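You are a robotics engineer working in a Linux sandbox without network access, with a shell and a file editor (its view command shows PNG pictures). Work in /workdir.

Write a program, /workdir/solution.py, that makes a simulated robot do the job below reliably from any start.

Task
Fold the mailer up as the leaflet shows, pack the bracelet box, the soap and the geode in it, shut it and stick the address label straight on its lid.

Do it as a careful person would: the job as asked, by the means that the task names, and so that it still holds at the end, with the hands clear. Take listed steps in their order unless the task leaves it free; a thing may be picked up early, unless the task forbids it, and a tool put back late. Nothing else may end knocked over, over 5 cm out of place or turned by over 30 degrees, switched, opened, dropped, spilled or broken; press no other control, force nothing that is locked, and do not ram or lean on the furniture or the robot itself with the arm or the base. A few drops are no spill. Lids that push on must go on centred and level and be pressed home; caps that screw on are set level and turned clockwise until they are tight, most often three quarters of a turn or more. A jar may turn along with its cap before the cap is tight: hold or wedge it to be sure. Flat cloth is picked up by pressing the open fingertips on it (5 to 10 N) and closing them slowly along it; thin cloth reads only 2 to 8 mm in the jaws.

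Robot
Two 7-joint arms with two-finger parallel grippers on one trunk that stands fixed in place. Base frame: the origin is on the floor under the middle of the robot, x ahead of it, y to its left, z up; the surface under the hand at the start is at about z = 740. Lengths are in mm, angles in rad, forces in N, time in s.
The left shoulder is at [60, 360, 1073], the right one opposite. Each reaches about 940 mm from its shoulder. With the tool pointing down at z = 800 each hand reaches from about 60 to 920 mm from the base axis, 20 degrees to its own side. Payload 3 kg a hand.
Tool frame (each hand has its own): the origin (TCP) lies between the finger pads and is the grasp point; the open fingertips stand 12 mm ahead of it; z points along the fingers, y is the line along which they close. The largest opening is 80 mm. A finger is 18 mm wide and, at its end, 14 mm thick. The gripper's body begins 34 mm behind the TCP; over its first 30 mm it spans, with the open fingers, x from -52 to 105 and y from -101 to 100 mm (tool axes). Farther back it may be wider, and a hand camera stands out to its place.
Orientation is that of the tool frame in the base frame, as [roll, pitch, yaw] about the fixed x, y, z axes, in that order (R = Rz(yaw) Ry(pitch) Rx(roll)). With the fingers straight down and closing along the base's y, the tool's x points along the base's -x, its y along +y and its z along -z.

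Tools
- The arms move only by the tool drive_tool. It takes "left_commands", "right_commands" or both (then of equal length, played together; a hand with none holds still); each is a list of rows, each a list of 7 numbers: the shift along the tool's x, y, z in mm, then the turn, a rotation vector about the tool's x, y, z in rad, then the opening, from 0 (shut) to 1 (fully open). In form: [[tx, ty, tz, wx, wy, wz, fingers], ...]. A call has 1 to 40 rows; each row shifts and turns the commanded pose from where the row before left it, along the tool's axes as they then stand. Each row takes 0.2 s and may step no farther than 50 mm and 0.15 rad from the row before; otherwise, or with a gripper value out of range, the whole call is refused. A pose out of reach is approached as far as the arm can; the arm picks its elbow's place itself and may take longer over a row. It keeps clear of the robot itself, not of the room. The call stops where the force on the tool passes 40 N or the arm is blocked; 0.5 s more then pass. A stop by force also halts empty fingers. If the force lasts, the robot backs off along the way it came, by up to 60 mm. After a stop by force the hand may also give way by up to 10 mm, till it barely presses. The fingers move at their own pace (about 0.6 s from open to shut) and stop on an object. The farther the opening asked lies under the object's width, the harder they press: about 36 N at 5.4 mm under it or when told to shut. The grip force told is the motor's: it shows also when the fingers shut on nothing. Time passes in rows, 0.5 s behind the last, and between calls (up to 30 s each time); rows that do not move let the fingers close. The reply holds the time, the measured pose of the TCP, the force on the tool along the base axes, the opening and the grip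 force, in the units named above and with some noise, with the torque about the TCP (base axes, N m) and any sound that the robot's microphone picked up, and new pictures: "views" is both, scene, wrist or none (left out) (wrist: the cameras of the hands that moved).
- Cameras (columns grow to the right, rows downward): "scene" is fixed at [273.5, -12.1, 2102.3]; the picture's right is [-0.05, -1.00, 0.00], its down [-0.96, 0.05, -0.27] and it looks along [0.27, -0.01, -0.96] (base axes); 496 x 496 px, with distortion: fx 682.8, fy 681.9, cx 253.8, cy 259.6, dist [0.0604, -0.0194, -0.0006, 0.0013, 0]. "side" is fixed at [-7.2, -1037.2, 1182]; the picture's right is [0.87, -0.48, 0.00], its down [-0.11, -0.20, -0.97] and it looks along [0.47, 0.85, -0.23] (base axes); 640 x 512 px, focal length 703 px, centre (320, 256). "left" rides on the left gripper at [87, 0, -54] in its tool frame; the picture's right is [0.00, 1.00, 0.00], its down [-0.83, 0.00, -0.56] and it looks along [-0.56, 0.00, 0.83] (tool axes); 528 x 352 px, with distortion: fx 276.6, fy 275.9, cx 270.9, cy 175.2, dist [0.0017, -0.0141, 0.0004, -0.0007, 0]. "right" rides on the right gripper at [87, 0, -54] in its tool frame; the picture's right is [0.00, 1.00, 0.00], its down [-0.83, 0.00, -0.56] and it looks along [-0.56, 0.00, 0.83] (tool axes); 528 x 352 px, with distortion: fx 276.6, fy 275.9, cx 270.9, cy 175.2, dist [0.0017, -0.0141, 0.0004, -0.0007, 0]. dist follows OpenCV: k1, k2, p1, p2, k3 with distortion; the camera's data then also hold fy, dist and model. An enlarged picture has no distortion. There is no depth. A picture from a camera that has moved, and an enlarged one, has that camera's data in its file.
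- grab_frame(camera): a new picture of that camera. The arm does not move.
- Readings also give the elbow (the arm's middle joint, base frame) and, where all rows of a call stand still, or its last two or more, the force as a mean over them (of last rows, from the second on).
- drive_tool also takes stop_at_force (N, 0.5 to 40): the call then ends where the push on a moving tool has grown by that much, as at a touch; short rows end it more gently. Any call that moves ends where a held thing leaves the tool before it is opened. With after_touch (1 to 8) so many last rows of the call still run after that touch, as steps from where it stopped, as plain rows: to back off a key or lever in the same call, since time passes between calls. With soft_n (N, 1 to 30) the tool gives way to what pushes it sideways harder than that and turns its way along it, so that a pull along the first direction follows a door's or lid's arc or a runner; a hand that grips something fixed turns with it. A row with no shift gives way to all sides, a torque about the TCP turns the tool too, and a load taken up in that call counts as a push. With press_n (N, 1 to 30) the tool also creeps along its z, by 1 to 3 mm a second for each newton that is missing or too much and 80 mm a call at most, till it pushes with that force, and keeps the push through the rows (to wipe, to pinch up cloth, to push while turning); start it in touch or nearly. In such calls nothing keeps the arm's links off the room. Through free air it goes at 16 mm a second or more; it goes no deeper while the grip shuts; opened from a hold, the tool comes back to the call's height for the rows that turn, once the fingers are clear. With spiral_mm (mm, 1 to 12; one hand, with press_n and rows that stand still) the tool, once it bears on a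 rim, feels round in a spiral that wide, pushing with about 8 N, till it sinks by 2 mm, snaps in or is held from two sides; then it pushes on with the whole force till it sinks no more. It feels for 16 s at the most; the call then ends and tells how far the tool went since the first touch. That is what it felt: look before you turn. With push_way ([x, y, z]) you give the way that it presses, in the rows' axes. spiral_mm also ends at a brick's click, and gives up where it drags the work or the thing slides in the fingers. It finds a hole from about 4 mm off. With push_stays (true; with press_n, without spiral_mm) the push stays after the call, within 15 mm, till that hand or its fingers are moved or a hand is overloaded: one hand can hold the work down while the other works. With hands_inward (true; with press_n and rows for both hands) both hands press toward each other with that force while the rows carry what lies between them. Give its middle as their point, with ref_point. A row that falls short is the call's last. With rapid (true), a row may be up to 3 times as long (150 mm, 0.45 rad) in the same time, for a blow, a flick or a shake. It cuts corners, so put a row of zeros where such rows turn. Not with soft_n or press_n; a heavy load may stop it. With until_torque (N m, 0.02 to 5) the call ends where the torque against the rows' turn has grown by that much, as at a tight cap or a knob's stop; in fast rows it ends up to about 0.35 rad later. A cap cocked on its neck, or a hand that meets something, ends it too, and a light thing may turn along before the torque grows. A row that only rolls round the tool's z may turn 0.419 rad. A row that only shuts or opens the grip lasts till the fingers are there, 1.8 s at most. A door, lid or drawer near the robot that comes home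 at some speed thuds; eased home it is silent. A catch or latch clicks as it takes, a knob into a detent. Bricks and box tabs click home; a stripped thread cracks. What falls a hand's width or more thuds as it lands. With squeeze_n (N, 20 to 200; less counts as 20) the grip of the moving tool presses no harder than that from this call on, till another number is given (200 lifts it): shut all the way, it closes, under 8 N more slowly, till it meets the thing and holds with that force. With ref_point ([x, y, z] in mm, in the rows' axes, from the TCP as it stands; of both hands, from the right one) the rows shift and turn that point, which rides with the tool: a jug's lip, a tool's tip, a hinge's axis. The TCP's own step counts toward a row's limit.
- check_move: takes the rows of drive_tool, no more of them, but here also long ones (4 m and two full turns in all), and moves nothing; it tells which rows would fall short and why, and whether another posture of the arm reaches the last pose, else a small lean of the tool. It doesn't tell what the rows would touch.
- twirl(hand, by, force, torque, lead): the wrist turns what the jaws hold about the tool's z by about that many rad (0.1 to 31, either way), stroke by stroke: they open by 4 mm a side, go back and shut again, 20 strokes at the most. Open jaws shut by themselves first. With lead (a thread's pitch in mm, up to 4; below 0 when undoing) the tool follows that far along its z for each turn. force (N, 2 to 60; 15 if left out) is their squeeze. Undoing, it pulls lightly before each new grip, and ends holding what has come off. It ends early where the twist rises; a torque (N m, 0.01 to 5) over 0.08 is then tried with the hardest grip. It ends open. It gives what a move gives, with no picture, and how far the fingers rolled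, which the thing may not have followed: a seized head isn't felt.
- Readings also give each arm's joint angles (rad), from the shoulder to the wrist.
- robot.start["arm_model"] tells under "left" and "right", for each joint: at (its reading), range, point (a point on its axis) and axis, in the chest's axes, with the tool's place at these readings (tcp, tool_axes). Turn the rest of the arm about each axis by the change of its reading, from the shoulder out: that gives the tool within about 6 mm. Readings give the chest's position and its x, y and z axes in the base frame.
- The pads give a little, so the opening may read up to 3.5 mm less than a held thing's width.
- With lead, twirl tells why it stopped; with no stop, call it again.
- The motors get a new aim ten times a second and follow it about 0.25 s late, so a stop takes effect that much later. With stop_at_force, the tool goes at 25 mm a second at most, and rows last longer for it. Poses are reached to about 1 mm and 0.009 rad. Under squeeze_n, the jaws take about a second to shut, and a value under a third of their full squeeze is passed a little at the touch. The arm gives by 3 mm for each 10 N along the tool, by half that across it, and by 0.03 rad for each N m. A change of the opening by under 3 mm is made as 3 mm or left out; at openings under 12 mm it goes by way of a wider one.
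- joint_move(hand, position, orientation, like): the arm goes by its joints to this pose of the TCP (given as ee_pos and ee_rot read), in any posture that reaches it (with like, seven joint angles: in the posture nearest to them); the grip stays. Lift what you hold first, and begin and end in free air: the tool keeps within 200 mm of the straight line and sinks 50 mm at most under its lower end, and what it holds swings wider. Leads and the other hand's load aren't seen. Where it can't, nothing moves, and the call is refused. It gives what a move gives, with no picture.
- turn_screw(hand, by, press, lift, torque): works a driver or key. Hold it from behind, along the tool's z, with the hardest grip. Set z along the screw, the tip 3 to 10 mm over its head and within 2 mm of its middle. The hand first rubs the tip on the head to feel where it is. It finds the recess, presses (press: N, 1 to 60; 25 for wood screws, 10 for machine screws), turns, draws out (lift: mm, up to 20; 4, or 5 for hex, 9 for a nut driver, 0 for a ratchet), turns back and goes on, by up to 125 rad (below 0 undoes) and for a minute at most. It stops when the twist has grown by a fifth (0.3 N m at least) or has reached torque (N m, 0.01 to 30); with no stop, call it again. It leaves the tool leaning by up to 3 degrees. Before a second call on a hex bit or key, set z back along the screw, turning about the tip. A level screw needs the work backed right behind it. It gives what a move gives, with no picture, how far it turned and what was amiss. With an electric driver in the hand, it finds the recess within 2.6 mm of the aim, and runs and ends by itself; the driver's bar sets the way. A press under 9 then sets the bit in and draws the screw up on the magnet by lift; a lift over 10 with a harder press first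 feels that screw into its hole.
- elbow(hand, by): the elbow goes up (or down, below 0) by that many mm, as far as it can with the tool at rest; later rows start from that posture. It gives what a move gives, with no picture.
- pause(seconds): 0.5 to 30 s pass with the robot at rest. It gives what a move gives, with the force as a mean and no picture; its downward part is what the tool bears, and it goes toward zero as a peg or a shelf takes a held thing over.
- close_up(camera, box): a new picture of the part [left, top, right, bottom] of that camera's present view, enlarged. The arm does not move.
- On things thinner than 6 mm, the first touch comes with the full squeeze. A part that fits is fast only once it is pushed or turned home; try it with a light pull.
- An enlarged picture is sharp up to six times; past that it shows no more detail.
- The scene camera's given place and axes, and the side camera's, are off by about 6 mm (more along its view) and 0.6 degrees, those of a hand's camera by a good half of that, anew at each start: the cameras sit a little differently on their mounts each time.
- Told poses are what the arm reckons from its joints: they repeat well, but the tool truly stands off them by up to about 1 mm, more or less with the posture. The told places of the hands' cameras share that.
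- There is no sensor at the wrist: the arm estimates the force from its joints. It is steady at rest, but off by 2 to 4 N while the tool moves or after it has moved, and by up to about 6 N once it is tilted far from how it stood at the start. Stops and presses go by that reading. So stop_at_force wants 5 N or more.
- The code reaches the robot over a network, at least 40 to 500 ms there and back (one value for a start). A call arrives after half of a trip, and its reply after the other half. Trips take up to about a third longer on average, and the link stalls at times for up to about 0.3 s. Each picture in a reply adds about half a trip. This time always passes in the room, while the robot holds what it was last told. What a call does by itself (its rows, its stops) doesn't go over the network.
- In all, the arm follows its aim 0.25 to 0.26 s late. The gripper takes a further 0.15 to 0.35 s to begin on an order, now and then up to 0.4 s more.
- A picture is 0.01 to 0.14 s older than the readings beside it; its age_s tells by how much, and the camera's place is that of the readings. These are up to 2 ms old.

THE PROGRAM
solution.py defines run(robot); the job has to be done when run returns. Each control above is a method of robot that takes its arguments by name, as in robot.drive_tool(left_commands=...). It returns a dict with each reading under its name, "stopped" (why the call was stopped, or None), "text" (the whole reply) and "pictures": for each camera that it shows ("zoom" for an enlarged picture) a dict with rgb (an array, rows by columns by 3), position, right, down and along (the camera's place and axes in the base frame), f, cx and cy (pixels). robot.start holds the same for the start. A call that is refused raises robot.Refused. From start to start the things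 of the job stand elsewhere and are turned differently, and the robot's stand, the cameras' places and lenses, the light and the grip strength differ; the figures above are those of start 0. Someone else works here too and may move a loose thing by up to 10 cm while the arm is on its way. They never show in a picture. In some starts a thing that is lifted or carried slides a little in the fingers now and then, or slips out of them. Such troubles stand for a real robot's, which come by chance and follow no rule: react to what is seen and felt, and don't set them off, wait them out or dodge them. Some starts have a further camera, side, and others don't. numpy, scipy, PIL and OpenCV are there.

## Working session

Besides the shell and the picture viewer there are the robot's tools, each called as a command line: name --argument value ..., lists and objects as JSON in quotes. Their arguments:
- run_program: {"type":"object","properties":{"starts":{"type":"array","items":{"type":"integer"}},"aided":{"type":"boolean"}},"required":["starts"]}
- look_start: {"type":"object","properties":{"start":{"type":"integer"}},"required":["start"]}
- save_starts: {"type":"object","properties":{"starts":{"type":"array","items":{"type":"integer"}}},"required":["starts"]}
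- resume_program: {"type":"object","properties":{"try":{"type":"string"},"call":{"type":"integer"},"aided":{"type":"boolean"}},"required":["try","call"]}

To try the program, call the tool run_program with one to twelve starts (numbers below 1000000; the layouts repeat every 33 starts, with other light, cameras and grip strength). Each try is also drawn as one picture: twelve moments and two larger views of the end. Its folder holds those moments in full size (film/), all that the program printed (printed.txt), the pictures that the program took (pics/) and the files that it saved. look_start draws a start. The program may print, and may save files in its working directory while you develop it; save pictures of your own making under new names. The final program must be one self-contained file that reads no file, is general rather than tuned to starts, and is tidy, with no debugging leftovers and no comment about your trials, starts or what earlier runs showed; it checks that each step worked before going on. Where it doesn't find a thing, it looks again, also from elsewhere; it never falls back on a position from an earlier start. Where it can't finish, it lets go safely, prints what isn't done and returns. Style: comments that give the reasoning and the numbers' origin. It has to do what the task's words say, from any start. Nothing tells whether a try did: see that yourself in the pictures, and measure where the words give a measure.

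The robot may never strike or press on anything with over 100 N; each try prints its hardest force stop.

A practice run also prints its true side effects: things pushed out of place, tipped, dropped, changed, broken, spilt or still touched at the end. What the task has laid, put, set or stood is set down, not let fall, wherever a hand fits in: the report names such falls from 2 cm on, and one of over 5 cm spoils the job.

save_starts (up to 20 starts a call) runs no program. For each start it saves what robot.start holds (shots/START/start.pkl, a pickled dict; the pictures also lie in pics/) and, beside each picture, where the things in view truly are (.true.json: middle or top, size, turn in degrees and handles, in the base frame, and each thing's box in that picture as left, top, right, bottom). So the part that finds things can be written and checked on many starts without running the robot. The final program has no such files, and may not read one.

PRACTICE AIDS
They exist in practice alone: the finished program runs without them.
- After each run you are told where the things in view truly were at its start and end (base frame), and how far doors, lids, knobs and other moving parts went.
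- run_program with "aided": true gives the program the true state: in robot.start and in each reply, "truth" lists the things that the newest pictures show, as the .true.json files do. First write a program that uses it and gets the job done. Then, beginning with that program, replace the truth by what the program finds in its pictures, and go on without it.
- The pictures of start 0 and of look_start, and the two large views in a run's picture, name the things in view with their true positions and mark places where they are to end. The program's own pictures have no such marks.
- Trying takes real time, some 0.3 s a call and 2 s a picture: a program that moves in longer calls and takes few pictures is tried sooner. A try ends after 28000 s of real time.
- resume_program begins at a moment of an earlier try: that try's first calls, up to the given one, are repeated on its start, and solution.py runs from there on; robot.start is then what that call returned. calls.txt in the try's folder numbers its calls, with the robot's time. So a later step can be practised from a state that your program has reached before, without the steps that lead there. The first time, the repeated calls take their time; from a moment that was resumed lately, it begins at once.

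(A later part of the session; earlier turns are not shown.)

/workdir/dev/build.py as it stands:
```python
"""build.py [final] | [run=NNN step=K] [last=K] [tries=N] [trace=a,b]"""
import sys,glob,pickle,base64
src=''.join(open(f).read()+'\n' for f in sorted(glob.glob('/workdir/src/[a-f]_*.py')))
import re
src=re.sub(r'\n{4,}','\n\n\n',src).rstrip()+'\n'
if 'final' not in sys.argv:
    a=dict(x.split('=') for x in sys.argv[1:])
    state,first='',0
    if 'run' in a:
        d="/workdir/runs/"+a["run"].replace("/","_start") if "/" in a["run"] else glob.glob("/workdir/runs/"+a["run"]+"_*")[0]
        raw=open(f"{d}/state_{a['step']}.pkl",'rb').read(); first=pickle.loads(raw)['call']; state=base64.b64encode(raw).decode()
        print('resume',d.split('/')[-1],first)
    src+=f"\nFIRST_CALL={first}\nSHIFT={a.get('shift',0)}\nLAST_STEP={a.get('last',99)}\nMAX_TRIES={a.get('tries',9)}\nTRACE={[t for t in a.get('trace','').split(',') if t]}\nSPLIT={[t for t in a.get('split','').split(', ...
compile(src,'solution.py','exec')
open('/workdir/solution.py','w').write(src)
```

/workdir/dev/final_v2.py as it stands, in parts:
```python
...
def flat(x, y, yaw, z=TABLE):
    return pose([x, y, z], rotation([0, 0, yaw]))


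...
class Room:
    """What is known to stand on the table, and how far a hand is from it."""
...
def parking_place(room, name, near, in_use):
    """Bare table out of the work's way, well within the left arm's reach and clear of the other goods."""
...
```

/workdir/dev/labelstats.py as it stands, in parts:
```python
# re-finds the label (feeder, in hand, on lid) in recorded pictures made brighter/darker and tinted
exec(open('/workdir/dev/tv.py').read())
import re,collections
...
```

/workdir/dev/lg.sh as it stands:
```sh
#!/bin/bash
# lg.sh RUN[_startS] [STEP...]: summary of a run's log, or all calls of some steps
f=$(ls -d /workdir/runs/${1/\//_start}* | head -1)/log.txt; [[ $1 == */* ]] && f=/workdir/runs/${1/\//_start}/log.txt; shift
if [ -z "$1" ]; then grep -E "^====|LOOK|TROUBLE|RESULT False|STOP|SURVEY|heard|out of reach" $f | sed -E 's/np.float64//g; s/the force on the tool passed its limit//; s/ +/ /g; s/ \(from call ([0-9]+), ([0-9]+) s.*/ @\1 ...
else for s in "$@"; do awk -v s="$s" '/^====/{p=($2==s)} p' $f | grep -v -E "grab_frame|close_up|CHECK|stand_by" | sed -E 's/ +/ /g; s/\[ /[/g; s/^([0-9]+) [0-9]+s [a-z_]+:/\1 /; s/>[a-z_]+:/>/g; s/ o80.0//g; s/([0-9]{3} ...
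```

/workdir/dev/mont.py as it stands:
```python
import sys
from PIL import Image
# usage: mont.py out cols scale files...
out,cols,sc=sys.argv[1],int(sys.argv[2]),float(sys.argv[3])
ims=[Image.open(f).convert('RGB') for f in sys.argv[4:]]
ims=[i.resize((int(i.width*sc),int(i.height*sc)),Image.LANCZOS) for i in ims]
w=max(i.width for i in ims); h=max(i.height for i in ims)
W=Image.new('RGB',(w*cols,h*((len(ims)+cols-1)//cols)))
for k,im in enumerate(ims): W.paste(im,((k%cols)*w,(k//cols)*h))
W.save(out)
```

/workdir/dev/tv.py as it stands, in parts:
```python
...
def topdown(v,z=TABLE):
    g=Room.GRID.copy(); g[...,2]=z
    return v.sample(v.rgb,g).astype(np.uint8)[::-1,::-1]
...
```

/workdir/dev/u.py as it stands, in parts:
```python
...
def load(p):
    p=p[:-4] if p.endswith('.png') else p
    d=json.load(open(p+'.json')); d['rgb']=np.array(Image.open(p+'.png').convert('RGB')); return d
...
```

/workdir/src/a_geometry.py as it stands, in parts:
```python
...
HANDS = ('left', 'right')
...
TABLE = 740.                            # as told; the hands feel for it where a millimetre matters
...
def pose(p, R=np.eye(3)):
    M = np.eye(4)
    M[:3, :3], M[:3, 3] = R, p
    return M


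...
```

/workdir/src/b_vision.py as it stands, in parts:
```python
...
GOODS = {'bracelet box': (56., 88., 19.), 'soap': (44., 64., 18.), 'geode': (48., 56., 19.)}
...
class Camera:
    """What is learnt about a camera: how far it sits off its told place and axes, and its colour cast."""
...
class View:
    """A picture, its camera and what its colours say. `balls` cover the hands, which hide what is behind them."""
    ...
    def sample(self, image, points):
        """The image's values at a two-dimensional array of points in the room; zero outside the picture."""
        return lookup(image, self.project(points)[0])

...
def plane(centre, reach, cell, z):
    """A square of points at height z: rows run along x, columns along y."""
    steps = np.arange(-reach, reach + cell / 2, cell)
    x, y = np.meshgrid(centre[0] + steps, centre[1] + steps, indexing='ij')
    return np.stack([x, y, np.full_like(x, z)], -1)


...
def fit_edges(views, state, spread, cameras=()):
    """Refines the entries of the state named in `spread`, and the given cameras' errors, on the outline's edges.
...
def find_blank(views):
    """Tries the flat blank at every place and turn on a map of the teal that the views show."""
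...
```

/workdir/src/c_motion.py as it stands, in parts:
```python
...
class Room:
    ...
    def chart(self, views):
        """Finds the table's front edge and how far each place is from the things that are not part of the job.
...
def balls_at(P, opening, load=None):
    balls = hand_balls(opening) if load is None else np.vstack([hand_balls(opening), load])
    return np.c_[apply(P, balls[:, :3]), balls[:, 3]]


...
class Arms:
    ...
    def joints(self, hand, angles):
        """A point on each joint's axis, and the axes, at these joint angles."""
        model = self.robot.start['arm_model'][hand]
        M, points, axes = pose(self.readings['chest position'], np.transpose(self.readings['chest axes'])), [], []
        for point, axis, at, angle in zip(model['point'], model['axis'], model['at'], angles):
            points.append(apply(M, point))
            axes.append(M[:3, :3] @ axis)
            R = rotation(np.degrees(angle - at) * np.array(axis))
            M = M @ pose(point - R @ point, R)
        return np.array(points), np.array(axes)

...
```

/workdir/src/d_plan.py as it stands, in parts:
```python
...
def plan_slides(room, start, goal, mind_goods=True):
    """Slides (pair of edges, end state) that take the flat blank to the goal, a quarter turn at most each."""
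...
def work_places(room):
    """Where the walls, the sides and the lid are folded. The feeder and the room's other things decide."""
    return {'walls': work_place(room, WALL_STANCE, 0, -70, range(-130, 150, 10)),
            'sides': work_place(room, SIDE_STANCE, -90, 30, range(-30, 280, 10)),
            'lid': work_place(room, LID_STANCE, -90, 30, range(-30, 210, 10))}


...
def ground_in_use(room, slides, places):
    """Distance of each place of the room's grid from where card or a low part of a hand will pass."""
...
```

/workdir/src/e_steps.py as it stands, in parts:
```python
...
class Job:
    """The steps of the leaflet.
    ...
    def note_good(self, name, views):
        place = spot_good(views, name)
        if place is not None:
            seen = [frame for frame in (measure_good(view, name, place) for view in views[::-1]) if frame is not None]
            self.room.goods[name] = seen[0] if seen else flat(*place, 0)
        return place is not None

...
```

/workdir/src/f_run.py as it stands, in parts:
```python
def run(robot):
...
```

```bash
cd /workdir && cat dev/z_dev.py && python3 dev/build.py last=1 tries=1 && python3 dev/mont.py /tmp/g.png 3 1 runs/114_start112/pics/665_scene.png runs/114_start112/pics/666_left.png runs/114_start112/pics/671_left.png runs/114_start112/pics/676_left.png runs/114_start112/pics/683_left.png runs/114_start112/pics/682_zoom.png; sed -n 640,668p runs/114_start112/calls.txt
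```

```text
# ======== development wrapper (not part of the final program)
import pickle, sys, time, traceback, base64
np.set_printoptions(precision=1, suppress=True, linewidth=250)
LOG = open('log.txt', 'w', buffering=1)
TN = {'front': 'front wall', 'back': 'back wall', 'lid': 'lid', 'tuck': 'tuck flap'}
for _s in ('left ', 'right '):
    TN.update({_s + a: _s + b for a, b in (('back ear', 'back ear'), ('front ear', 'front ear'), ('wing', 'lid wing'), ('outer', 'outer wall'), ('top', 'wall top'), ('inner', 'inner wall'))})
SHORT = {n: (n[0].upper() if ' ' not in n else n[0] + ''.join(w[0] for w in n.split()[1:])) for n in TN}


def log(*a):
    print(*a, file=LOG)


class Spy:
    def __init__(self, robot):
        self._r, self.start, self.Refused = robot, robot.start, robot.Refused
        self.n, self.truth, self.t, self.fresh, self.pics = FIRST_CALL, {}, 0, set(), 0
        self.seen, self.moved = {}, 0
        self.take(robot.start)

    def take(self, r):
        if r.get('truth'):
            self.fresh = {t['name'] for t in r['truth']}
        for t in r.get('truth') or []:
            self.truth[t['name']] = t
            if r.get('pictures'):
                self.seen[t['name']] = self.n
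            self.seen.setdefault(t['name'], -1)

    def state(self):
        m = self.truth.get('mailer')
        if not m:
            return None
        st = {'x': m['centre'][0], 'y': m['centre'][1], 'yaw': m['yaw']}
        st.update({n: self.truth['mailer ' + t]['now'] for n, t in TN.items() if 'mailer ' + t in self.truth and self.seen['mailer ' + t] >= self.moved})
        return st

    def __getattr__(self, name):
        def call(**kw):
            keys = [k for k in kw if k.endswith('_commands')]
            if name == 'drive_tool' and len(kw[keys[0]]) > 2 and any(f'{f.name}:{f.lineno}'.startswith(tuple(SPLIT)) for f in traceback.extract_stack()) \
                    and not any(f.name == 'travel' for f in traceback.extract_stack()):
                for i in range(0, len(kw[keys[0]]), 2):
                    r = call(**{**kw, **{k: kw[k][i:i + 2] for k in keys}})
                    if r['stopped']:
                        break
                return r
            where = '>'.join(f'{f.name}:{f.lineno}' for f in traceback.extract_stack()[:-1] if f.name in Job.__dict__ and f.name not in ('attempt', 'view'))
            via = [f.name for f in traceback.extract_stack()[:-1] if f.name in Arms.__dict__][:1]
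            try:
                r = getattr(self._r, name)(**kw)
            except self.Refused as e:
                self.n += 1
                log(self.n, where, name, 'STOP REFUSED', str(e)[:200])
                raise
            self.n += 1
            self.take(r)
            self.t = r.get('time', self.t)
            if name == 'check_move':
                if 'fall short' in r['text']:
                    log(self.n, where, 'CHECK', r['text'][:230].replace('\n', ' / '))
                return r
            if name in ('grab_frame', 'close_up'):
                self.pics += 1
                log(self.n, name, kw['camera'], 'pic', self.pics)
                return r
            self.moved = self.n
            hands = [h for h in HANDS if h + '_commands' in kw or kw.get('hand') == h]
            rows = max([len(kw[h + '_commands']) for h in hands if h + '_commands' in kw] or [0])
            heard = [l[:260] for l in r['text'].splitlines() if not l.startswith(('stops so far', 'time', 'left_', 'right_', 'chest', 'left joints', 'right joints', 'stopped'))]
            log(self.n, f'{self.t:.0f}s', where, *via, rows or name, *[
                f"|{h[0]} {np.array(r[h + '_ee_pos'])} F{np.rint(r[h + '_force']).astype(int)} o{r[h + '_opening']:.1f}" + (f" e{(np.array(r[h + '_elbow'][:2]) - SHOULDER[h]) @ unit(bearing(r[h + '_ee_pos'][:2] - SHOULDER[h]) + 90 * OUTWARD[h]):.0f}" + ('f' if r[h + '_joint angles'][1] < 0 else '') + (' WRIST' if abs(r[h + '_joint angles'][4]) > 1.7 and r[h + '_joint angles'][5] < -.1 else '') if rows > 5 or not rows else '') for h in (HANDS if SPLIT else hands or HANDS)],
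                *heard, *(['STOP', r['stopped'][:90]] if r['stopped'] else []))
            if TRACE and any(k in where for k in TRACE) and hands:
                self.n += 1
                self.pics += 1
                self.take(self._r.grab_frame(camera=opposite(hands[0]) if 'ear' in where else 'scene'))
                log(self.n, '      true', fmt(self.state()) if 'label' not in where else [self.truth.get('address label', {}).get(k) for k in ('centre', 'yaw', 'tilt')] + [r['right_grip_force']])
            return r
        return call


def fmt(st, other=None):
    if st is None:
        return '-'
    return ' '.join(f"{SHORT.get(k, k)}={v:.0f}" + (f"({wrap(v - other[k]):+.1f})" if other and k in other and abs(wrap(v - other[k])) > (.9 if k in ('x', 'y', 'yaw') else 2.5) else '')
                    for k, v in st.items() if abs(v) > .6 or k in ('x', 'y', 'yaw') or other and abs(other.get(k, 0)) > 2.5)


SPY = None
_follow, _view_init, _measure = follow, View.__init__, measure_good


def view_init(self, picture, camera, balls):
    _view_init(self, picture, camera, balls)
    self.meta = dict(n=SPY.n, pic=SPY.pics, camera=camera.name, balls=balls, error=camera.error.copy(), gain=camera.gain)


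View.__init__ = view_init


def follow(views, guesses, spread):
    t0 = time.process_time()
    st = _follow(views, guesses, spread)
    tr = SPY.state()
    pickle.dump(dict(views=[v.meta for v in views], guesses=guesses, spread=spread, truth=tr, found=st, fresh=SPY.fresh), open(f'look_{SPY.n}.pkl', 'wb'))
    log('   LOOK', fmt(st and {**dict.fromkeys(['x', 'y', 'yaw', *TN], 0.), **st}, tr), '' if st else 'FAILED true: ' + fmt(tr), f'[{time.process_time() - t0:.1f}s', f'{agreement(views, st):.2f}]' if st else ']')
    return st


def measure_good(view, name, near, floor=TABLE):
    g = _measure(view, name, near, floor)
    t = SPY.truth.get(name)
    if view.meta['n'] == SPY.n:
        pickle.dump(dict(view=view.meta, name=name, near=near, floor=floor, truth=t), open(f'good_{SPY.n}.pkl', 'wb'))
        log('   GOOD', name, None if g is None else (g[:2, 3], round(bearing(g[:, 0]))), t and (t['centre'], t['yaw'], t['tilt']))
    return g


_patches = white_patches


def white_patches(view, frame, reach, least_light=1.):
    found = _patches(view, frame, reach, least_light)
    if least_light == 1.:
        t = SPY.truth.get('address label', {})
        log('   LOOK label', view.camera.name, view.meta['pic'], [(p[:2, 3], round(bearing(p[:, 0]), 1)) for p in found], 'frame', frame[:3, 3], round(bearing(frame[:, 1])), 'true', t.get('centre'), t.get('yaw'), t.get('tilt'))
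    return found


def run(robot):
    global SPY, STATE, FIRST_CALL, TRACE, SPLIT, LAST_STEP
    fresh = robot.start['time'] < 1
    if fresh and STATE:
        STATE, FIRST_CALL, TRACE, SPLIT, LAST_STEP = '', 0, [], [], 99
    SPY = spy = Spy(robot)
    first = 0
    if STATE:
        spy.start = {**spy.pause(seconds=.5), 'arm_model': pickle.loads(base64.b64decode(STATE)).get('arm_model') or ARM_MODEL}
    job = Job(spy)
    if STATE:
        saved = pickle.loads(base64.b64decode(STATE))
        first = saved['index'] + SHIFT
        job.room.__dict__.update(saved['room'])
        if job.room.clutter is not None:
            job.room.clutter = ndimage.distance_transform_edt(~np.unpackbits(job.room.clutter)[:job.room.GRID[..., 0].size].reshape(job.room.GRID.shape[:2]).astype(bool)) * job.room.CELL
        for name, d in saved['cameras'].items():
            job.cameras[name].__dict__.update(d)
        job.__dict__.update(saved['job'])
        job.arms.jaws, job.arms.load = saved['jaws'], saved['load']
        job.overview = job.view('scene')
    if 'experiment' in globals() and STATE:
        try:
            experiment(job)
        except Exception:
            print(traceback.format_exc()[-900:])
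        return
    steps = job.steps()
    t0 = time.time()
    for index, (what, place, step, tries) in enumerate(steps):
        if index < first:
            continue
        room = dict(job.room.__dict__)
        if room['clutter'] is not None:
            room['clutter'] = np.packbits(room['clutter'] == 0)
        pickle.dump(dict(index=index, call=spy.n, room=room, cameras={n: c.__dict__ for n, c in job.cameras.items()}, jaws=job.arms.jaws, load=job.arms.load,
                         job={k: v for k, v in job.__dict__.items() if k not in ('robot', 'room', 'arms', 'cameras', 'overview')}), open(f'state_{index}.pkl', 'wb'))
        if index > LAST_STEP:
            break
        log(f'==== {index} {what} (from call {spy.n}, {spy.t:.0f} s, real {time.time() - t0:.0f} s)')

        def logged(attempt):
            try:
                ok = step(attempt)
            except Trouble as t:
                log('   TROUBLE', t)
                raise
            log('   RESULT', ok)
            return ok
        try:
            ok = job.attempt(what, place, logged, min(tries, MAX_TRIES))
        except Exception:
            print(traceback.format_exc()[-900:])
            log(traceback.format_exc())
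            return
        if index == 0 and ok:
            log('   SURVEY', fmt(job.room.mailer, spy.state()), 'edge', job.room.edge, job.places, {n: c.error for n, c in job.cameras.items()})
            log('   ', {n: (g[:2, 3], round(bearing(g[:, 0])), spy.truth.get(n, {}).get('centre'), spy.truth.get(n, {}).get('yaw')) for n, g in job.room.goods.items()},
                job.room.label[:3, 3], bearing(job.room.label[:, 0]), spy.truth.get('address label'))
        if not ok:
            print('FAILED at', index, what)
            break
    else:
        print('ALL DONE')
    print(f'{spy.n} calls, {spy.t:.0f} s, real {time.time() - t0:.0f} s')
640 1019.6 s joint_move
641 1021.0 s joint_move
642 1021.1 s grab_frame
643 1021.3 s grab_frame
644 1021.5 s grab_frame
645 1021.8 s check_move
646 1024.5 s drive_tool
647 1024.6 s grab_frame
648 1024.8 s grab_frame
649 1025.0 s grab_frame
650 1025.3 s check_move
651 1027.4 s drive_tool
652 1027.5 s grab_frame
653 1027.7 s grab_frame
654 1027.9 s grab_frame
655 1029.2 s pause
656 1029.3 s check_move
657 1032.6 s drive_tool
658 1033.8 s joint_move
659 1034.0 s close_up
660 1034.2 s grab_frame
661 1034.4 s grab_frame
662 1035.8 s pause
663 1036.0 s check_move
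664 1036.8 s drive_tool
665 1036.9 s close_up
666 1037.1 s grab_frame
667 1037.4 s grab_frame
```

View /tmp/g.png

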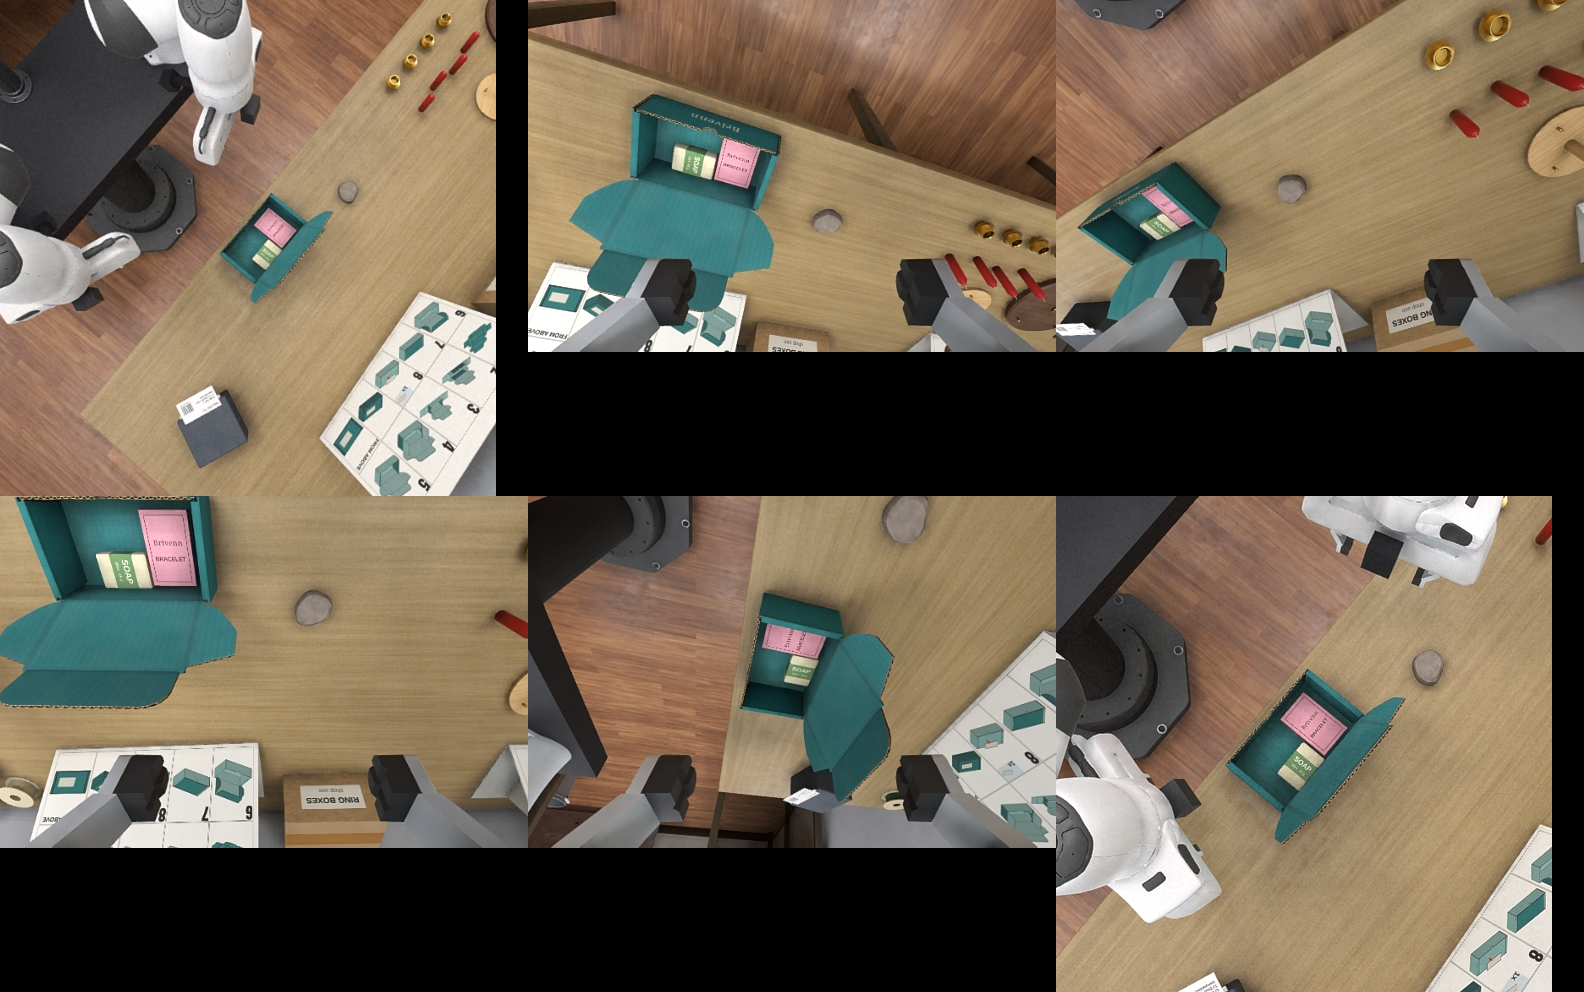

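run_program --starts '[70]' --aided true

```text
start 70: the program ran to its end; ended at 124 s after 81 calls; force stops 0; side effects: none; picture: runs/115_start70/film.png
truly, at the start (base frame, mm): mailer middle [425.0, 66.0, 742.0], turned -63.0 degrees; bracelet box middle [429.0, 374.0, 749.0], turned -98.0 degrees; mailer inside top [429.0, 68.0, 743.0], turned -63.0 degrees; soap middle [588.0, 177.0, 752.0], turned -74.0 degrees; geode middle [702.0, 223.0, 749.0], turned 25.0 degrees; address label middle [394.0, -358.0, 815.0], turned -80.0 degrees; mailer right inner wall middle [511.0, -100.0, 742.0], turned to -0.0 degrees (shut 90.0, open 0.0); mailer right wall top middle [496.0, -71.0, 742.0], turned to -0.0 degrees (shut 90.0, open 0.0); mailer right outer wall middle [482.0, -43.0, 742.0], turned to -0.0 degrees (shut 90.0, open 0.0); mailer right front ear middle [405.0, -72.0, 742.0], turned to -0.0 degrees (shut 90.0, open 0.0); mailer right back ear middle [550.0, 3.0, 741.0], turned to 0.0 degrees (shut 90.0, open 0.0); label feeder middle [453.0, -347.0, 777.0], turned -80.0 degrees; mailer right lid wing middle [619.0, 50.0, 741.0], turned to 0.0 degrees (shut 90.0, open 0.0); mailer front wall middle [352.0, 28.0, 742.0], turned to -0.0 degrees (shut 90.0, open 0.0); mailer back wall middle [499.0, 104.0, 741.0], turned to -0.0 degrees (shut 90.0, open 0.0); leaflet middle [810.0, -45.0, 873.0], turned -85.0 degrees
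truly, at the end (base frame, mm): mailer middle [425.0, 66.0, 742.0], turned -63.0 degrees; bracelet box middle [562.0, 540.0, 749.0], turned -90.0 degrees; mailer inside top [429.0, 68.0, 743.0], turned -63.0 degrees; soap middle [380.0, 472.0, 749.0], turned -180.0 degrees; geode middle [655.0, 359.0, 749.0], turned -14.0 degrees; address label middle [394.0, -358.0, 815.0], turned -80.0 degrees; mailer left back ear middle [445.0, 204.0, 742.0], turned to 0.0 degrees (shut 90.0, open 0.0); mailer right front ear middle [405.0, -72.0, 741.0], turned to -0.0 degrees (shut 90.0, open 0.0); mailer right inner wall middle [511.0, -100.0, 742.0], turned to -0.0 degrees (shut 90.0, open 0.0); mailer right wall top middle [496.0, -71.0, 742.0], turned to -0.0 degrees (shut 90.0, open 0.0); mailer left wall top middle [354.0, 204.0, 742.0], turned to -0.0 degrees (shut 90.0, open 0.0); mailer left lid wing middle [524.0, 234.0, 742.0], turned to 0.0 degrees (shut 90.0, open 0.0); mailer left inner wall middle [339.0, 232.0, 742.0], turned to -0.0 degrees (shut 90.0, open 0.0); mailer right outer wall middle [482.0, -43.0, 742.0], turned to 0.0 degrees (shut 90.0, open 0.0); mailer left outer wall middle [369.0, 175.0, 742.0], turned to -0.0 degrees (shut 90.0, open 0.0); mailer back wall middle [499.0, 104.0, 742.0], turned to -0.0 degrees (shut 90.0, open 0.0)
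truly, parts that move: mailer right inner wall turns from 90 (shut) to 0 (open) degrees: -0 at the start, -0 to -0 on the way, -0 at the end; mailer right wall top turns from 90 (shut) to 0 (open) degrees: -0 at the start, -0 to -0 on the way, -0 at the end; mailer right outer wall turns from 90 (shut) to 0 (open) degrees: -0 at the start, -0 to -0 on the way, 0 at the end; mailer right front ear turns from 90 (shut) to 0 (open) degrees: -0 at the start, -0 to -0 on the way, -0 at the end; mailer right back ear turns from 90 (shut) to 0 (open) degrees: 0 at the start, 0 to 0 on the way, 0 at the end; mailer right lid wing turns from 90 (shut) to 0 (open) degrees: 0 at the start, 0 to 0 on the way, 0 at the end; mailer front wall turns from 90 (shut) to 0 (open) degrees: -0 at the start, -0 to -0 on the way, -0 at the end; mailer back wall turns from 90 (shut) to 0 (open) degrees: -0 at the start, -0 to -0 on the way, -0 at the end
81 calls, 124 s, real 100 s
```

```bash
cd /workdir && W=200 dev/lg.sh 115/70 1 | head -70; cat > /tmp/p70.py <<'E'
import pickle,numpy as np
exec(open('/workdir/dev/final_v2.py').read())
s=pickle.load(open('/workdir/runs/115_start70/state_2.pkl','rb'))
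room=Room(); room.__dict__.update(s['room'])
room.clutter = ndimage.distance_transform_edt(~np.unpackbits(room.clutter)[:room.GRID[..., 0].size].reshape(room.GRID.shape[:2]).astype(bool)) * room.CELL
in_use=s['job']['in_use']
print(room.edge, s['job']['places'])
room.goods={'bracelet box':flat(562,540,-90),'geode':flat(379,468,0)}
spot=parking_place(room,'soap',np.array([588,177.]),in_use); print(spot)
import matplotlib; matplotlib.use('Agg')
E
python3 /tmp/p70.py
```

```text
==== 1 clear the ground (from call 30, 26 s, real 22 s)
32 1543>1485>1471 travel 11 |l [430 372 880.8] F[1 2 1] e-6f
 GOOD bracelet box (array([431.7, 374.3]), 82) ([429.0, 374.0, 749.0], -98.0, 0)
35 1543>1488 travel 5 |l [431 374 796.4] F[1 2 0]
37 1543>1494 move 8 |l [431 374 761.7] F[1 2 1] e10
38 1543>1495 grip 1 |l [431 374 761.7] F[2 3 1] o54.2
39 1543>1502 move 5 |l [431 373 811.3] F[1 1 -3] o54.2
41 1544>1529 travel 18 |l [564 539 801.4] F[-1 -1 -1] o54.2 e10
42 1544>1530>1512 move 8 |l [564 540 762 ] F[0 2 0] o54.2 e11
43 1544>1530>1517 grip 1 |l [564 540 762 ] F[0 2 1] o62.2
44 1544>1530>1518 move 4 |l [564 540 801.2] F[0 2 -2] o62.2
46 1543>1485>1471 travel 25 |l [698 221 880.6] F[1 1 0] e42
 GOOD geode (array([702.2, 224.7]), 40) ([702.0, 223.0, 749.0], 25.0, 0)
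49 1543>1488 travel 38 |l [702 224 797.5] F[0 1 2] o69.0 e46
51 1543>1494 move 8 |l [702 224 760.9] F[1 1 -1] o69.0 e47
52 1543>1495 grip 1 |l [702 224 760.8] F[1 1 -1] o47.2
53 1543>1502 move 5 |l [702 224 810.8] F[1 3 -4] o47.2
55 1544>1529 travel 40 |l [655 360 884.9] F[1 0 0] o47.2 e39
56 1544>1529 travel 7 |l [655 360 800.7] F[0 0 1] o47.2 e50
57 1544>1530>1512 move 8 |l [655 360 761.9] F[-1 0 0] o47.2 e51
58 1544>1530>1517 grip 1 |l [655 360 761.9] F[-1 0 0] o55.2
59 1544>1530>1518 move 4 |l [654 360 800.6] F[0 -1 -2] o55.2
61 1543>1485>1471 travel 25 |l [589 178 881.6] F[1 2 0] e7
 GOOD soap (array([589.5, 177.9]), -74) ([588.0, 177.0, 752.0], -74.0, 0)
64 1543>1488 travel 5 |l [589 177 795.6] F[0 1 -1] o65.0
66 1543>1494 move 7 |l [589 177 761.8] F[-1 2 2] o65.0 e9
67 1543>1495 grip 1 |l [589 177 761.8] F[-1 2 1] o43.5
68 1543>1502 move 5 |l [589 177 811.6] F[0 2 -1] o43.5
70 1544>1529 travel 40 |l [394 449 802.7] F[1 -1 -1] o43.5 e19
71 1544>1529 travel 3 |l [379 469 802.1] F[2 0 -1] o43.5
72 1544>1530>1512 move 9 |l [379 470 762 ] F[1 1 1] o43.5 e20
73 1544>1530>1517 grip 1 |l [379 470 761.8] F[1 1 1] o51.5
74 1544>1530>1518 move 5 |l [379 470 801.5] F[-1 1 0] o51.5
 LOOK x=426 y=67(+1.1) yaw=-63 [0.1s 1.00]
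 RESULT True
250.0 {'walls': {'x': np.float64(470.0), 'y': 30.0, 'yaw': 0.0}, 'sides': {'x': np.float64(470.0), 'y': 190.0, 'yaw': -90.0}, 'lid': {'x': np.float64(500.0), 'y': 30.0, 'yaw': -90.0}}
[655. 360.]Traceback (most recent call last):
  File "/tmp/p70.py", line 10, in <module>
    import matplotlib; matplotlib.use('Agg')
    ^^^^^^^^^^^^^^^^^
ModuleNotFoundError: No module named 'matplotlib'
```

```bash
cd /workdir && ls runs/114_start70/pics | grep png | tr '\n' ' '; cat runs/114_start70/pics/008_left.json 2>/dev/null | head -40; cat dev/tv.py
```

```text
000_left.png 000_right.png 000_scene.png 000_side.png 003_scene.png 004_left.png 005_right.png 011_left.png 012_right.png 017_left.png 018_right.png 023_left.png 024_right.png 027_left.png 028_right.png 032_left.png 033_right.png 034_scene.png 038_left.png 041_left.png 055_left.png 058_left.png 072_left.png 076_left.png import json,glob,pickle,time,sys
from PIL import Image
for _f in sorted(glob.glob('/workdir/src/[a-f]_*.py')): exec(compile(open(_f).read(),_f,'exec'))
np.set_printoptions(precision=1, suppress=True, linewidth=200)
def truth(s):
    d={}
    for f in glob.glob(f'/workdir/shots/{s}/pics/*.true.json'):
        j=json.load(open(f))
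        for t in (j if isinstance(j,list) else j['things']): d[t['name']]=t
    return d
def balls_of(r):
    out=[]
    for h in HANDS:
        b=hand_balls(r[h+'_opening']); out.append(np.c_[apply(pose(r[h+'_ee_pos'],Rotation.from_euler('xyz',r[h+'_ee_rot']).as_matrix()),b[:,:3]),b[:,3]])
    return np.vstack(out)
def shot(s):
    st=pickle.load(open(f'/workdir/shots/{s}/start.pkl','rb')); mounts=[Camera(c) for c in ('scene','left','right')]
    return [View(st['pictures'][c.name],c,balls_of(st)) for c in mounts],truth(s),st
def overlay(view,rgb,state,rows=None,k=1):
    im=cv2.resize(np.ascontiguousarray(rgb),None,fx=k,fy=k,interpolation=cv2.INTER_CUBIC)
    for n,f in panel_frames(state).items():
        cv2.polylines(im,[np.int32(np.clip(((view.project(apply(f,OUTLINE[n]))[0]+.5)*k-.5)*8,-3e4,3e4))],True,(255,255,0),1,cv2.LINE_AA,3)
    if rows is not None:
        for r in rows: cv2.circle(im,tuple(np.int32((r[6:8]+.5)*k)),1,(255,0,0),-1)
    return im
def look(run,n):
    """views, rgbs and record of a look of a run"""
    d='/workdir/runs/'+run.replace('/','_start'); rec=pickle.load(open(f'{d}/look_{n}.pkl','rb')); views=[];rgbs=[]
    for m in rec['views']:
        f=sorted((p for p in glob.glob(f"{d}/pics/*.png") if '/000_' not in p),key=lambda p:int(p.split('/')[-1].split('_')[0]))[m['pic']-1]; j=json.load(open(f[:-4]+'.json')); j['rgb']=np.array(Image.open(f).convert('RGB'))
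        c=Camera(m['camera']); c.error=m['error']; c.gain=m['gain']; views.append(View(j,c,m['balls'])); rgbs.append(j['rgb'])
    return views,rgbs,rec
def show(run,n,state=None,out='/tmp/look.png',k=1):
    views,rgbs,rec=look(run,n); ims=[overlay(v,r,state or rec['found'],k=k) for v,r in zip(views,rgbs)]
    ims=[cv2.resize(i,None,fx=352*k/i.shape[0],fy=352*k/i.shape[0],interpolation=cv2.INTER_AREA) for i in ims]
    Image.fromarray(np.hstack(ims)).save(out)
def runviews(run,count=99):
    """survey views of a run (first pictures), with the final calibration"""
    d='/workdir/runs/'+run.replace('/','_start'); st=pickle.load(open(d+'/state_1.pkl','rb')); cams={}
    for n,c in st['cameras'].items(): cams[n]=Camera(n); cams[n].__dict__.update(c)
    fs=sorted((p for p in glob.glob(f"{d}/pics/*.png") if '/000_' not in p),key=lambda p:int(p.split('/')[-1].split('_')[0]))[:count]; out=[]
    for f in fs:
        j=json.load(open(f[:-4]+'.json')); j['rgb']=np.array(Image.open(f).convert('RGB')); n=f[:-4].split('_')[-1].replace('zoom','scene')
        v=View(j,cams[n],np.zeros((1,4))); v.rgb=j['rgb']; out.append(v)
    return out,st
def topdown(v,z=TABLE):
    g=Room.GRID.copy(); g[...,2]=z
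    return v.sample(v.rgb,g).astype(np.uint8)[::-1,::-1]
def goodview(run,n):
    d='/workdir/runs/'+run.replace('/','_start'); rec=pickle.load(open(f'{d}/good_{n}.pkl','rb')); m=rec['view']
    f=sorted((p for p in glob.glob(f"{d}/pics/*.png") if '/000_' not in p),key=lambda p:int(p.split('/')[-1].split('_')[0]))[m['pic']-1]
    j=json.load(open(f[:-4]+'.json')); j['rgb']=np.array(Image.open(f).convert('RGB'))
    c=Camera(m['camera']); c.error=m['error']; c.gain=m['gain']; v=View(j,c,m['balls']); v.rgb=j['rgb']
    return v,rec
```

```bash
cd /workdir && cat > dev/unaided.py <<'E'
"""views of an unaided run, rebuilt from its pictures"""
exec(open('/workdir/dev/tv.py').read())
def load(run):
    d='/workdir/runs/'+run.replace('/','_start')
    fs=sorted((p for p in glob.glob(f"{d}/pics/*.png") if '/000_' not in p),key=lambda p:int(p.split('/')[-1].split('_')[0]))
    out=[]
    for f in fs:
        j=json.load(open(f[:-4]+'.json')); j['rgb']=np.array(Image.open(f).convert('RGB'))
        j['cam']=f[:-4].split('_')[-1].replace('zoom','scene'); j['n']=int(f.split('/')[-1].split('_')[0]); out.append(j)
    return out
def tool_of(j):
    A=np.array([j['right'],j['down'],j['along']],float).T
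    C=np.array([[0,1,0],[-.83,0,-.56],[-.56,0,.83]]).T
    R=Rotation.from_matrix(A@np.linalg.inv(C)).as_matrix()
    return pose(np.array(j['position'])-R@[87,0,-54],R)
def views_of(pics,cams):
    out=[]
    for j in pics:
        balls=np.vstack([balls_at(tool_of(min((k for k in pics if k['cam']==h),key=lambda k:abs(k['n']-j['n']))),80) for h in HANDS if any(k['cam']==h for k in pics)])
        v=View(j,cams[j['cam']],balls); v.rgb=j['rgb']; v.n=j['n']; out.append(v)
    return out
E
cat > /tmp/p70.py <<'E'
exec(open('/workdir/dev/unaided.py').read())
cams={n:Camera(n) for n in ('scene',*HANDS)}
pics=load('114/70'); views=views_of(pics[:14],cams)
room=Room(); spread={'x': 20., 'y': 20., 'yaw': 5.}
room.mailer=fit_edges(views[:3],find_blank(views[:3]),spread,list(cams.values()))[0]
room.mailer=fit_edges(views,room.mailer,spread,list(cams.values()))[0]
class J: pass
j=J(); j.room=room
for n in GOODS: Job.note_good(j,n,views)
labels=[l for l in map(find_label,views) if l is not None]
room.label=max(labels, key=lambda a: sum(np.linalg.norm((a - b)[:2, 3]) < 25 for b in labels))
room.chart(views); places=work_places(room); print(room.edge,places)
slides=plan_slides(room,room.mailer,places['walls'],False); print(slides)
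in_use=ground_in_use(room,slides,places)
room.goods={'bracelet box':flat(562,540,-90)}
print(parking_place(room,'geode',np.array([702,223.]),in_use))
room.goods['geode']=flat(379,468,0)
spot=parking_place(room,'soap',np.array([588,177.]),in_use); print(spot)
im=topdown(views[0]).copy()
im[(in_use==0)[::-1,::-1]]//=2
im[(room.clutter==0)[::-1,::-1]]=(255,0,0)
Image.fromarray(cv2.resize(im,None,fx=3,fy=3)).save('/tmp/t.png')
print(tool_of(pics[12])[:3,3])
pickle.dump((room.__dict__,in_use),open('/tmp/room70.pkl','wb'))
E
python3 /tmp/p70.py
```

```text
250.0 {'walls': {'x': np.float64(470.0), 'y': 30.0, 'yaw': 0.0}, 'sides': {'x': np.float64(470.0), 'y': 190.0, 'yaw': -90.0}, 'lid': {'x': np.float64(500.0), 'y': 30.0, 'yaw': -90.0}}
[(((139.2, 78), (-139.2, 78)), {'x': np.float64(460.0), 'y': np.float64(50.0), 'yaw': -35}), (((-28, -111.5), (-28, 266.8)), {'x': np.float64(470.0), 'y': 30.0, 'yaw': 0.0})]
[380. 470.]
[ 360. -165.]
[ 432.1 -121.3 1049.3]
```

View /tmp/t.png

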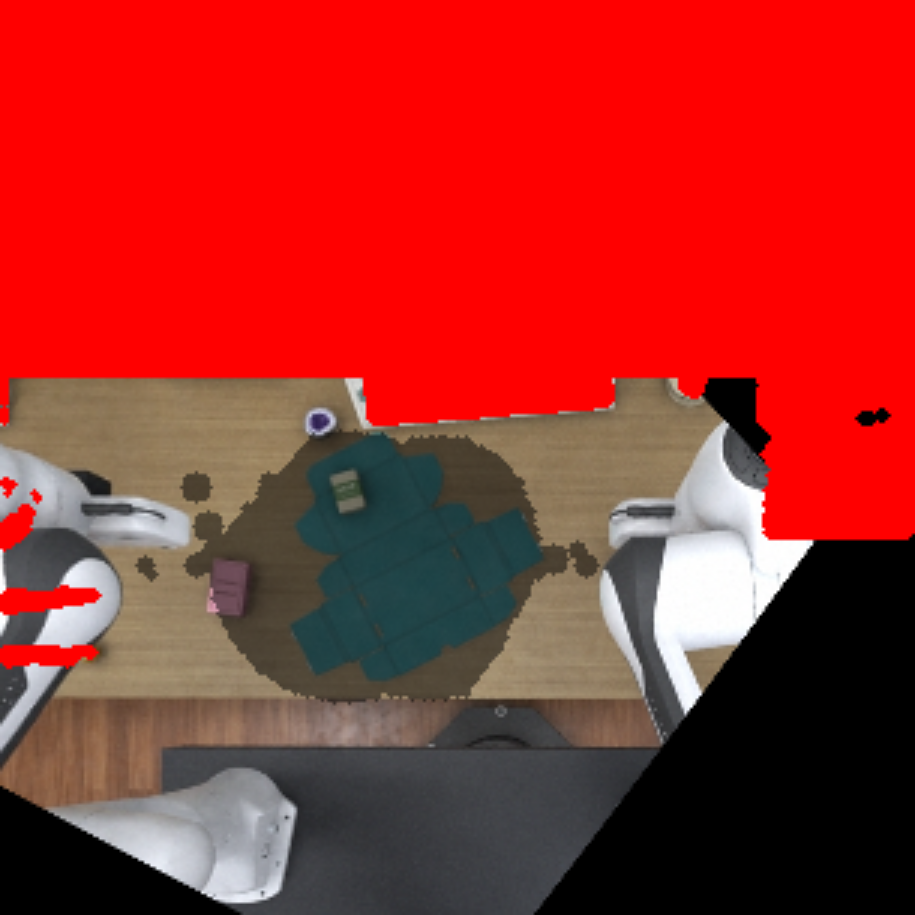

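```bash
cd /workdir && grep -H "slipped" runs/*/printed.txt | cut -c1-140; echo; grep -l "no clear way" runs/1[01]*/printed.txt | xargs -I{} sh -c 'echo {}; grep "no clear way" {} | sort | uniq -c'; ls -d runs/1[01]*_start* | wc -l
```

```text
runs/083_start4/printed.txt:clear the ground: the thing slipped out of the fingers
runs/085_start0/printed.txt:clear the ground: the thing slipped out of the fingers
runs/085_start14/printed.txt:clear the ground: the thing slipped out of the fingers
runs/085_start14/printed.txt:clear the ground: the thing slipped out of the fingers
runs/085_start14/printed.txt:pack the soap: the thing slipped out of the fingers
runs/085_start14/printed.txt:pack the soap: the soap slipped out of the fingers
runs/085_start14/printed.txt:pack the geode: the thing slipped out of the fingers
runs/087_start0/printed.txt:clear the ground: the thing slipped out of the fingers
runs/087_start0/printed.txt:pack the bracelet box: the thing slipped out of the fingers
runs/087_start1/printed.txt:clear the ground: the thing slipped out of the fingers
runs/087_start2/printed.txt:pack the bracelet box: the thing slipped out of the fingers
runs/092_start0/printed.txt:clear the ground: the thing slipped out of the fingers
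runs/092_start3/printed.txt:clear the ground: the thing slipped out of the fingers
runs/092_start4/printed.txt:clear the ground: the thing slipped out of the fingers
runs/092_start4/printed.txt:clear the ground: the soap slipped out of the fingers
runs/095_start15/printed.txt:clear the ground: the thing slipped out of the fingers
runs/095_start15/printed.txt:clear the ground: the geode slipped out of the fingers
runs/095_start3/printed.txt:clear the ground: the thing slipped out of the fingers
runs/098_start12/printed.txt:clear the ground: the thing slipped out of the fingers
runs/098_start12/printed.txt:clear the ground: the geode slipped out of the fingers
runs/098_start17/printed.txt:pack the soap: the thing slipped out of the fingers
runs/102_start12/printed.txt:clear the ground: the thing slipped out of the fingers
runs/102_start4/printed.txt:pack the geode: the thing slipped out of the fingers
runs/102_start4/printed.txt:pack the geode: the geode slipped out of the fingers
runs/102_start9/printed.txt:clear the ground: the thing slipped out of the fingers
runs/103_start38/printed.txt:clear the ground: the thing slipped out of the fingers
runs/103_start38/printed.txt:clear the ground: the soap slipped out of the fingers
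runs/103_start38/printed.txt:clear the ground: the thing slipped out of the fingers
runs/103_start43/printed.txt:pack the geode: the thing slipped out of the fingers
runs/103_start43/printed.txt:pack the geode: the geode slipped out of the fingers
runs/103_start43/printed.txt:pack the geode: the thing slipped out of the fingers
runs/103_start43/printed.txt:pack the geode: the geode slipped out of the fingers
runs/105_start45/printed.txt:clear the ground: the thing slipped out of the fingers
runs/105_start51/printed.txt:pack the soap: the thing slipped out of the fingers
runs/105_start51/printed.txt:pack the geode: the thing slipped out of the fingers
runs/106_start45/printed.txt:clear the ground: the thing slipped out of the fingers
runs/107_start45/printed.txt:clear the ground: the thing slipped out of the fingers
runs/108_start47/printed.txt:clear the ground: the thing slipped out of the fingers
runs/109_start21/printed.txt:pack the soap: the thing slipped out of the fingers
runs/109_start22/printed.txt:pack the bracelet box: the thing slipped out of the fingers
runs/109_start28/printed.txt:clear the ground: the thing slipped out of the fingers
runs/109_start29/printed.txt:clear the ground: the thing slipped out of the fingers
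runs/109_start29/printed.txt:clear the ground: the thing slipped out of the fingers
runs/109_start29/printed.txt:clear the ground: the thing slipped out of the fingers
runs/112_start21/printed.txt:clear the ground: the thing slipped out of the fingers
runs/112_start21/printed.txt:pack the geode: the thing slipped out of the fingers
runs/112_start9/printed.txt:clear the ground: the thing slipped out of the fingers
runs/113_start21/printed.txt:pack the geode: the thing slipped out of the fingers
runs/113_start61/printed.txt:clear the ground: the thing slipped out of the fingers
runs/114_start112/printed.txt:pack the geode: the thing slipped out of the fingers

runs/112_start20/printed.txt
      3 draw the box to the middle: no clear way for the right hand
runs/112_start53/printed.txt
      2 draw the box to the middle: no clear way for the left hand
      1 draw the box to the middle: no clear way for the right hand
runs/112_start86/printed.txt
      3 draw the box to the middle: no clear way for the right hand
runs/114_start70/printed.txt
     12 clear the ground: no clear way for the left hand
79
```

```bash
cd /workdir && cat > /tmp/g112.py <<'E'
exec(open('/workdir/dev/unaided.py').read())
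cams={n:Camera(n) for n in ('scene',*HANDS)}
pics=load('114/112'); first=views_of(pics[:14],cams)
spread={'x': 20., 'y': 20., 'yaw': 5.}
m=fit_edges(first[:3],find_blank(first[:3]),spread,list(cams.values()))[0]; fit_edges(first,m,spread,list(cams.values()))
views=views_of([p for p in pics if 560<p['n']<690],cams)
tiles=[]
for v in views[-40:]:
    pts=plane((657,321),12,2.,TABLE+12)
    if v.sample(v.clear,pts).mean()<.9: continue
    q=lambda a:np.percentile(v.sample(a,pts),[5,50,95]).round(2).tolist()
    pw=plane((657,400),12,2.,TABLE)
    print(v.n,v.camera.name,'red',q(v.red),'blue',q(v.blue),'light',q(v.light),'wood blue',np.percentile(v.sample(v.blue,pw),[5,95]).round(2).tolist())
    tiles.append(v.sample(v.rgb,plane((657,321),60,.5,TABLE+8)).astype(np.uint8))
tiles=tiles[:18]; tiles+= [tiles[0]*0]*(-len(tiles)%6)
Image.fromarray(np.vstack([np.hstack(tiles[i:i+6]) for i in range(0,len(tiles),6)])).save('/tmp/t.png')
E
python3 /tmp/g112.py
```

```text
610 scene red [0.1, 0.1, 0.11] blue [-0.13, -0.12, -0.11] light [0.95, 0.99, 1.01] wood blue [-0.32, -0.29]
611 left red [0.09, 0.09, 0.1] blue [-0.09, -0.08, -0.08] light [0.93, 0.96, 1.01] wood blue [-0.34, -0.31]
615 scene red [0.1, 0.11, 0.11] blue [-0.13, -0.12, -0.11] light [0.96, 1.0, 1.04] wood blue [-0.32, -0.28]
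616 left red [0.09, 0.09, 0.1] blue [-0.09, -0.09, -0.08] light [0.95, 1.0, 1.06] wood blue [-0.34, -0.31]
622 scene red [0.1, 0.11, 0.12] blue [-0.13, -0.12, -0.11] light [0.96, 1.01, 1.06] wood blue [-0.32, -0.29]
623 left red [0.1, 0.11, 0.11] blue [-0.14, -0.14, -0.13] light [0.91, 0.95, 0.98] wood blue [0.0, 0.0]
624 right red [-0.04, 0.09, 0.1] blue [-0.08, -0.06, -0.05] light [0.94, 1.05, 1.1] wood blue [-0.33, -0.3]
629 scene red [0.1, 0.1, 0.11] blue [-0.13, -0.12, -0.12] light [0.99, 1.03, 1.07] wood blue [-0.32, -0.29]
630 left red [0.08, 0.09, 0.09] blue [-0.06, -0.05, -0.05] light [1.02, 1.06, 1.1] wood blue [-0.33, -0.3]
635 scene red [0.1, 0.11, 0.12] blue [-0.14, -0.13, -0.12] light [0.95, 0.98, 1.02] wood blue [-0.32, -0.3]
636 left red [0.08, 0.08, 0.09] blue [-0.06, -0.06, -0.05] light [1.01, 1.04, 1.09] wood blue [-0.33, -0.31]
640 scene red [0.1, 0.11, 0.12] blue [-0.13, -0.12, -0.11] light [0.95, 0.98, 1.02] wood blue [-0.32, -0.29]
641 left red [0.09, 0.09, 0.1] blue [-0.09, -0.08, -0.08] light [0.94, 0.97, 1.02] wood blue [-0.34, -0.31]
645 scene red [0.1, 0.11, 0.12] blue [-0.13, -0.12, -0.11] light [0.96, 1.01, 1.05] wood blue [-0.32, -0.29]
646 left red [0.09, 0.09, 0.1] blue [-0.09, -0.09, -0.08] light [0.96, 1.0, 1.05] wood blue [-0.34, -0.31]
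652 scene red [0.1, 0.11, 0.12] blue [-0.13, -0.12, -0.12] light [0.97, 1.01, 1.05] wood blue [-0.32, -0.29]
653 left red [0.1, 0.11, 0.11] blue [-0.14, -0.14, -0.13] light [0.91, 0.94, 0.98] wood blue [0.0, 0.0]
654 right red [-0.02, 0.09, 0.1] blue [-0.07, -0.06, -0.04] light [0.95, 1.05, 1.11] wood blue [-0.32, -0.3]
659 scene red [0.1, 0.11, 0.11] blue [-0.13, -0.12, -0.12] light [1.0, 1.03, 1.07] wood blue [-0.32, -0.29]
660 left red [0.08, 0.08, 0.09] blue [-0.06, -0.05, -0.05] light [1.03, 1.06, 1.1] wood blue [-0.33, -0.3]
665 scene red [0.1, 0.11, 0.11] blue [-0.14, -0.13, -0.12] light [0.94, 0.98, 1.01] wood blue [-0.32, -0.29]
666 left red [0.08, 0.09, 0.09] blue [-0.07, -0.06, -0.05] light [1.0, 1.04, 1.08] wood blue [-0.33, -0.31]
670 scene red [0.1, 0.11, 0.12] blue [-0.13, -0.12, -0.11] light [0.94, 0.98, 1.01] wood blue [-0.32, -0.29]
671 left red [0.09, 0.09, 0.1] blue [-0.09, -0.08, -0.08] light [0.93, 0.97, 1.01] wood blue [-0.34, -0.31]
675 scene red [0.1, 0.11, 0.12] blue [-0.13, -0.12, -0.1] light [0.96, 1.01, 1.03] wood blue [-0.32, -0.28]
676 left red [0.09, 0.09, 0.1] blue [-0.09, -0.09, -0.08] light [0.96, 1.0, 1.05] wood blue [-0.34, -0.31]
682 scene red [0.1, 0.11, 0.12] blue [-0.13, -0.12, -0.11] light [0.96, 1.01, 1.05] wood blue [-0.32, -0.29]
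683 left red [0.1, 0.11, 0.11] blue [-0.14, -0.14, -0.13] light [0.91, 0.94, 0.98] wood blue [0.0, 0.0]
684 right red [-0.02, 0.09, 0.1] blue [-0.07, -0.06, -0.04] light [0.92, 1.05, 1.1] wood blue [-0.33, -0.3]
689 scene red [0.1, 0.11, 0.11] blue [-0.13, -0.12, -0.11] light [1.0, 1.03, 1.07] wood blue [-0.32, -0.3]
```

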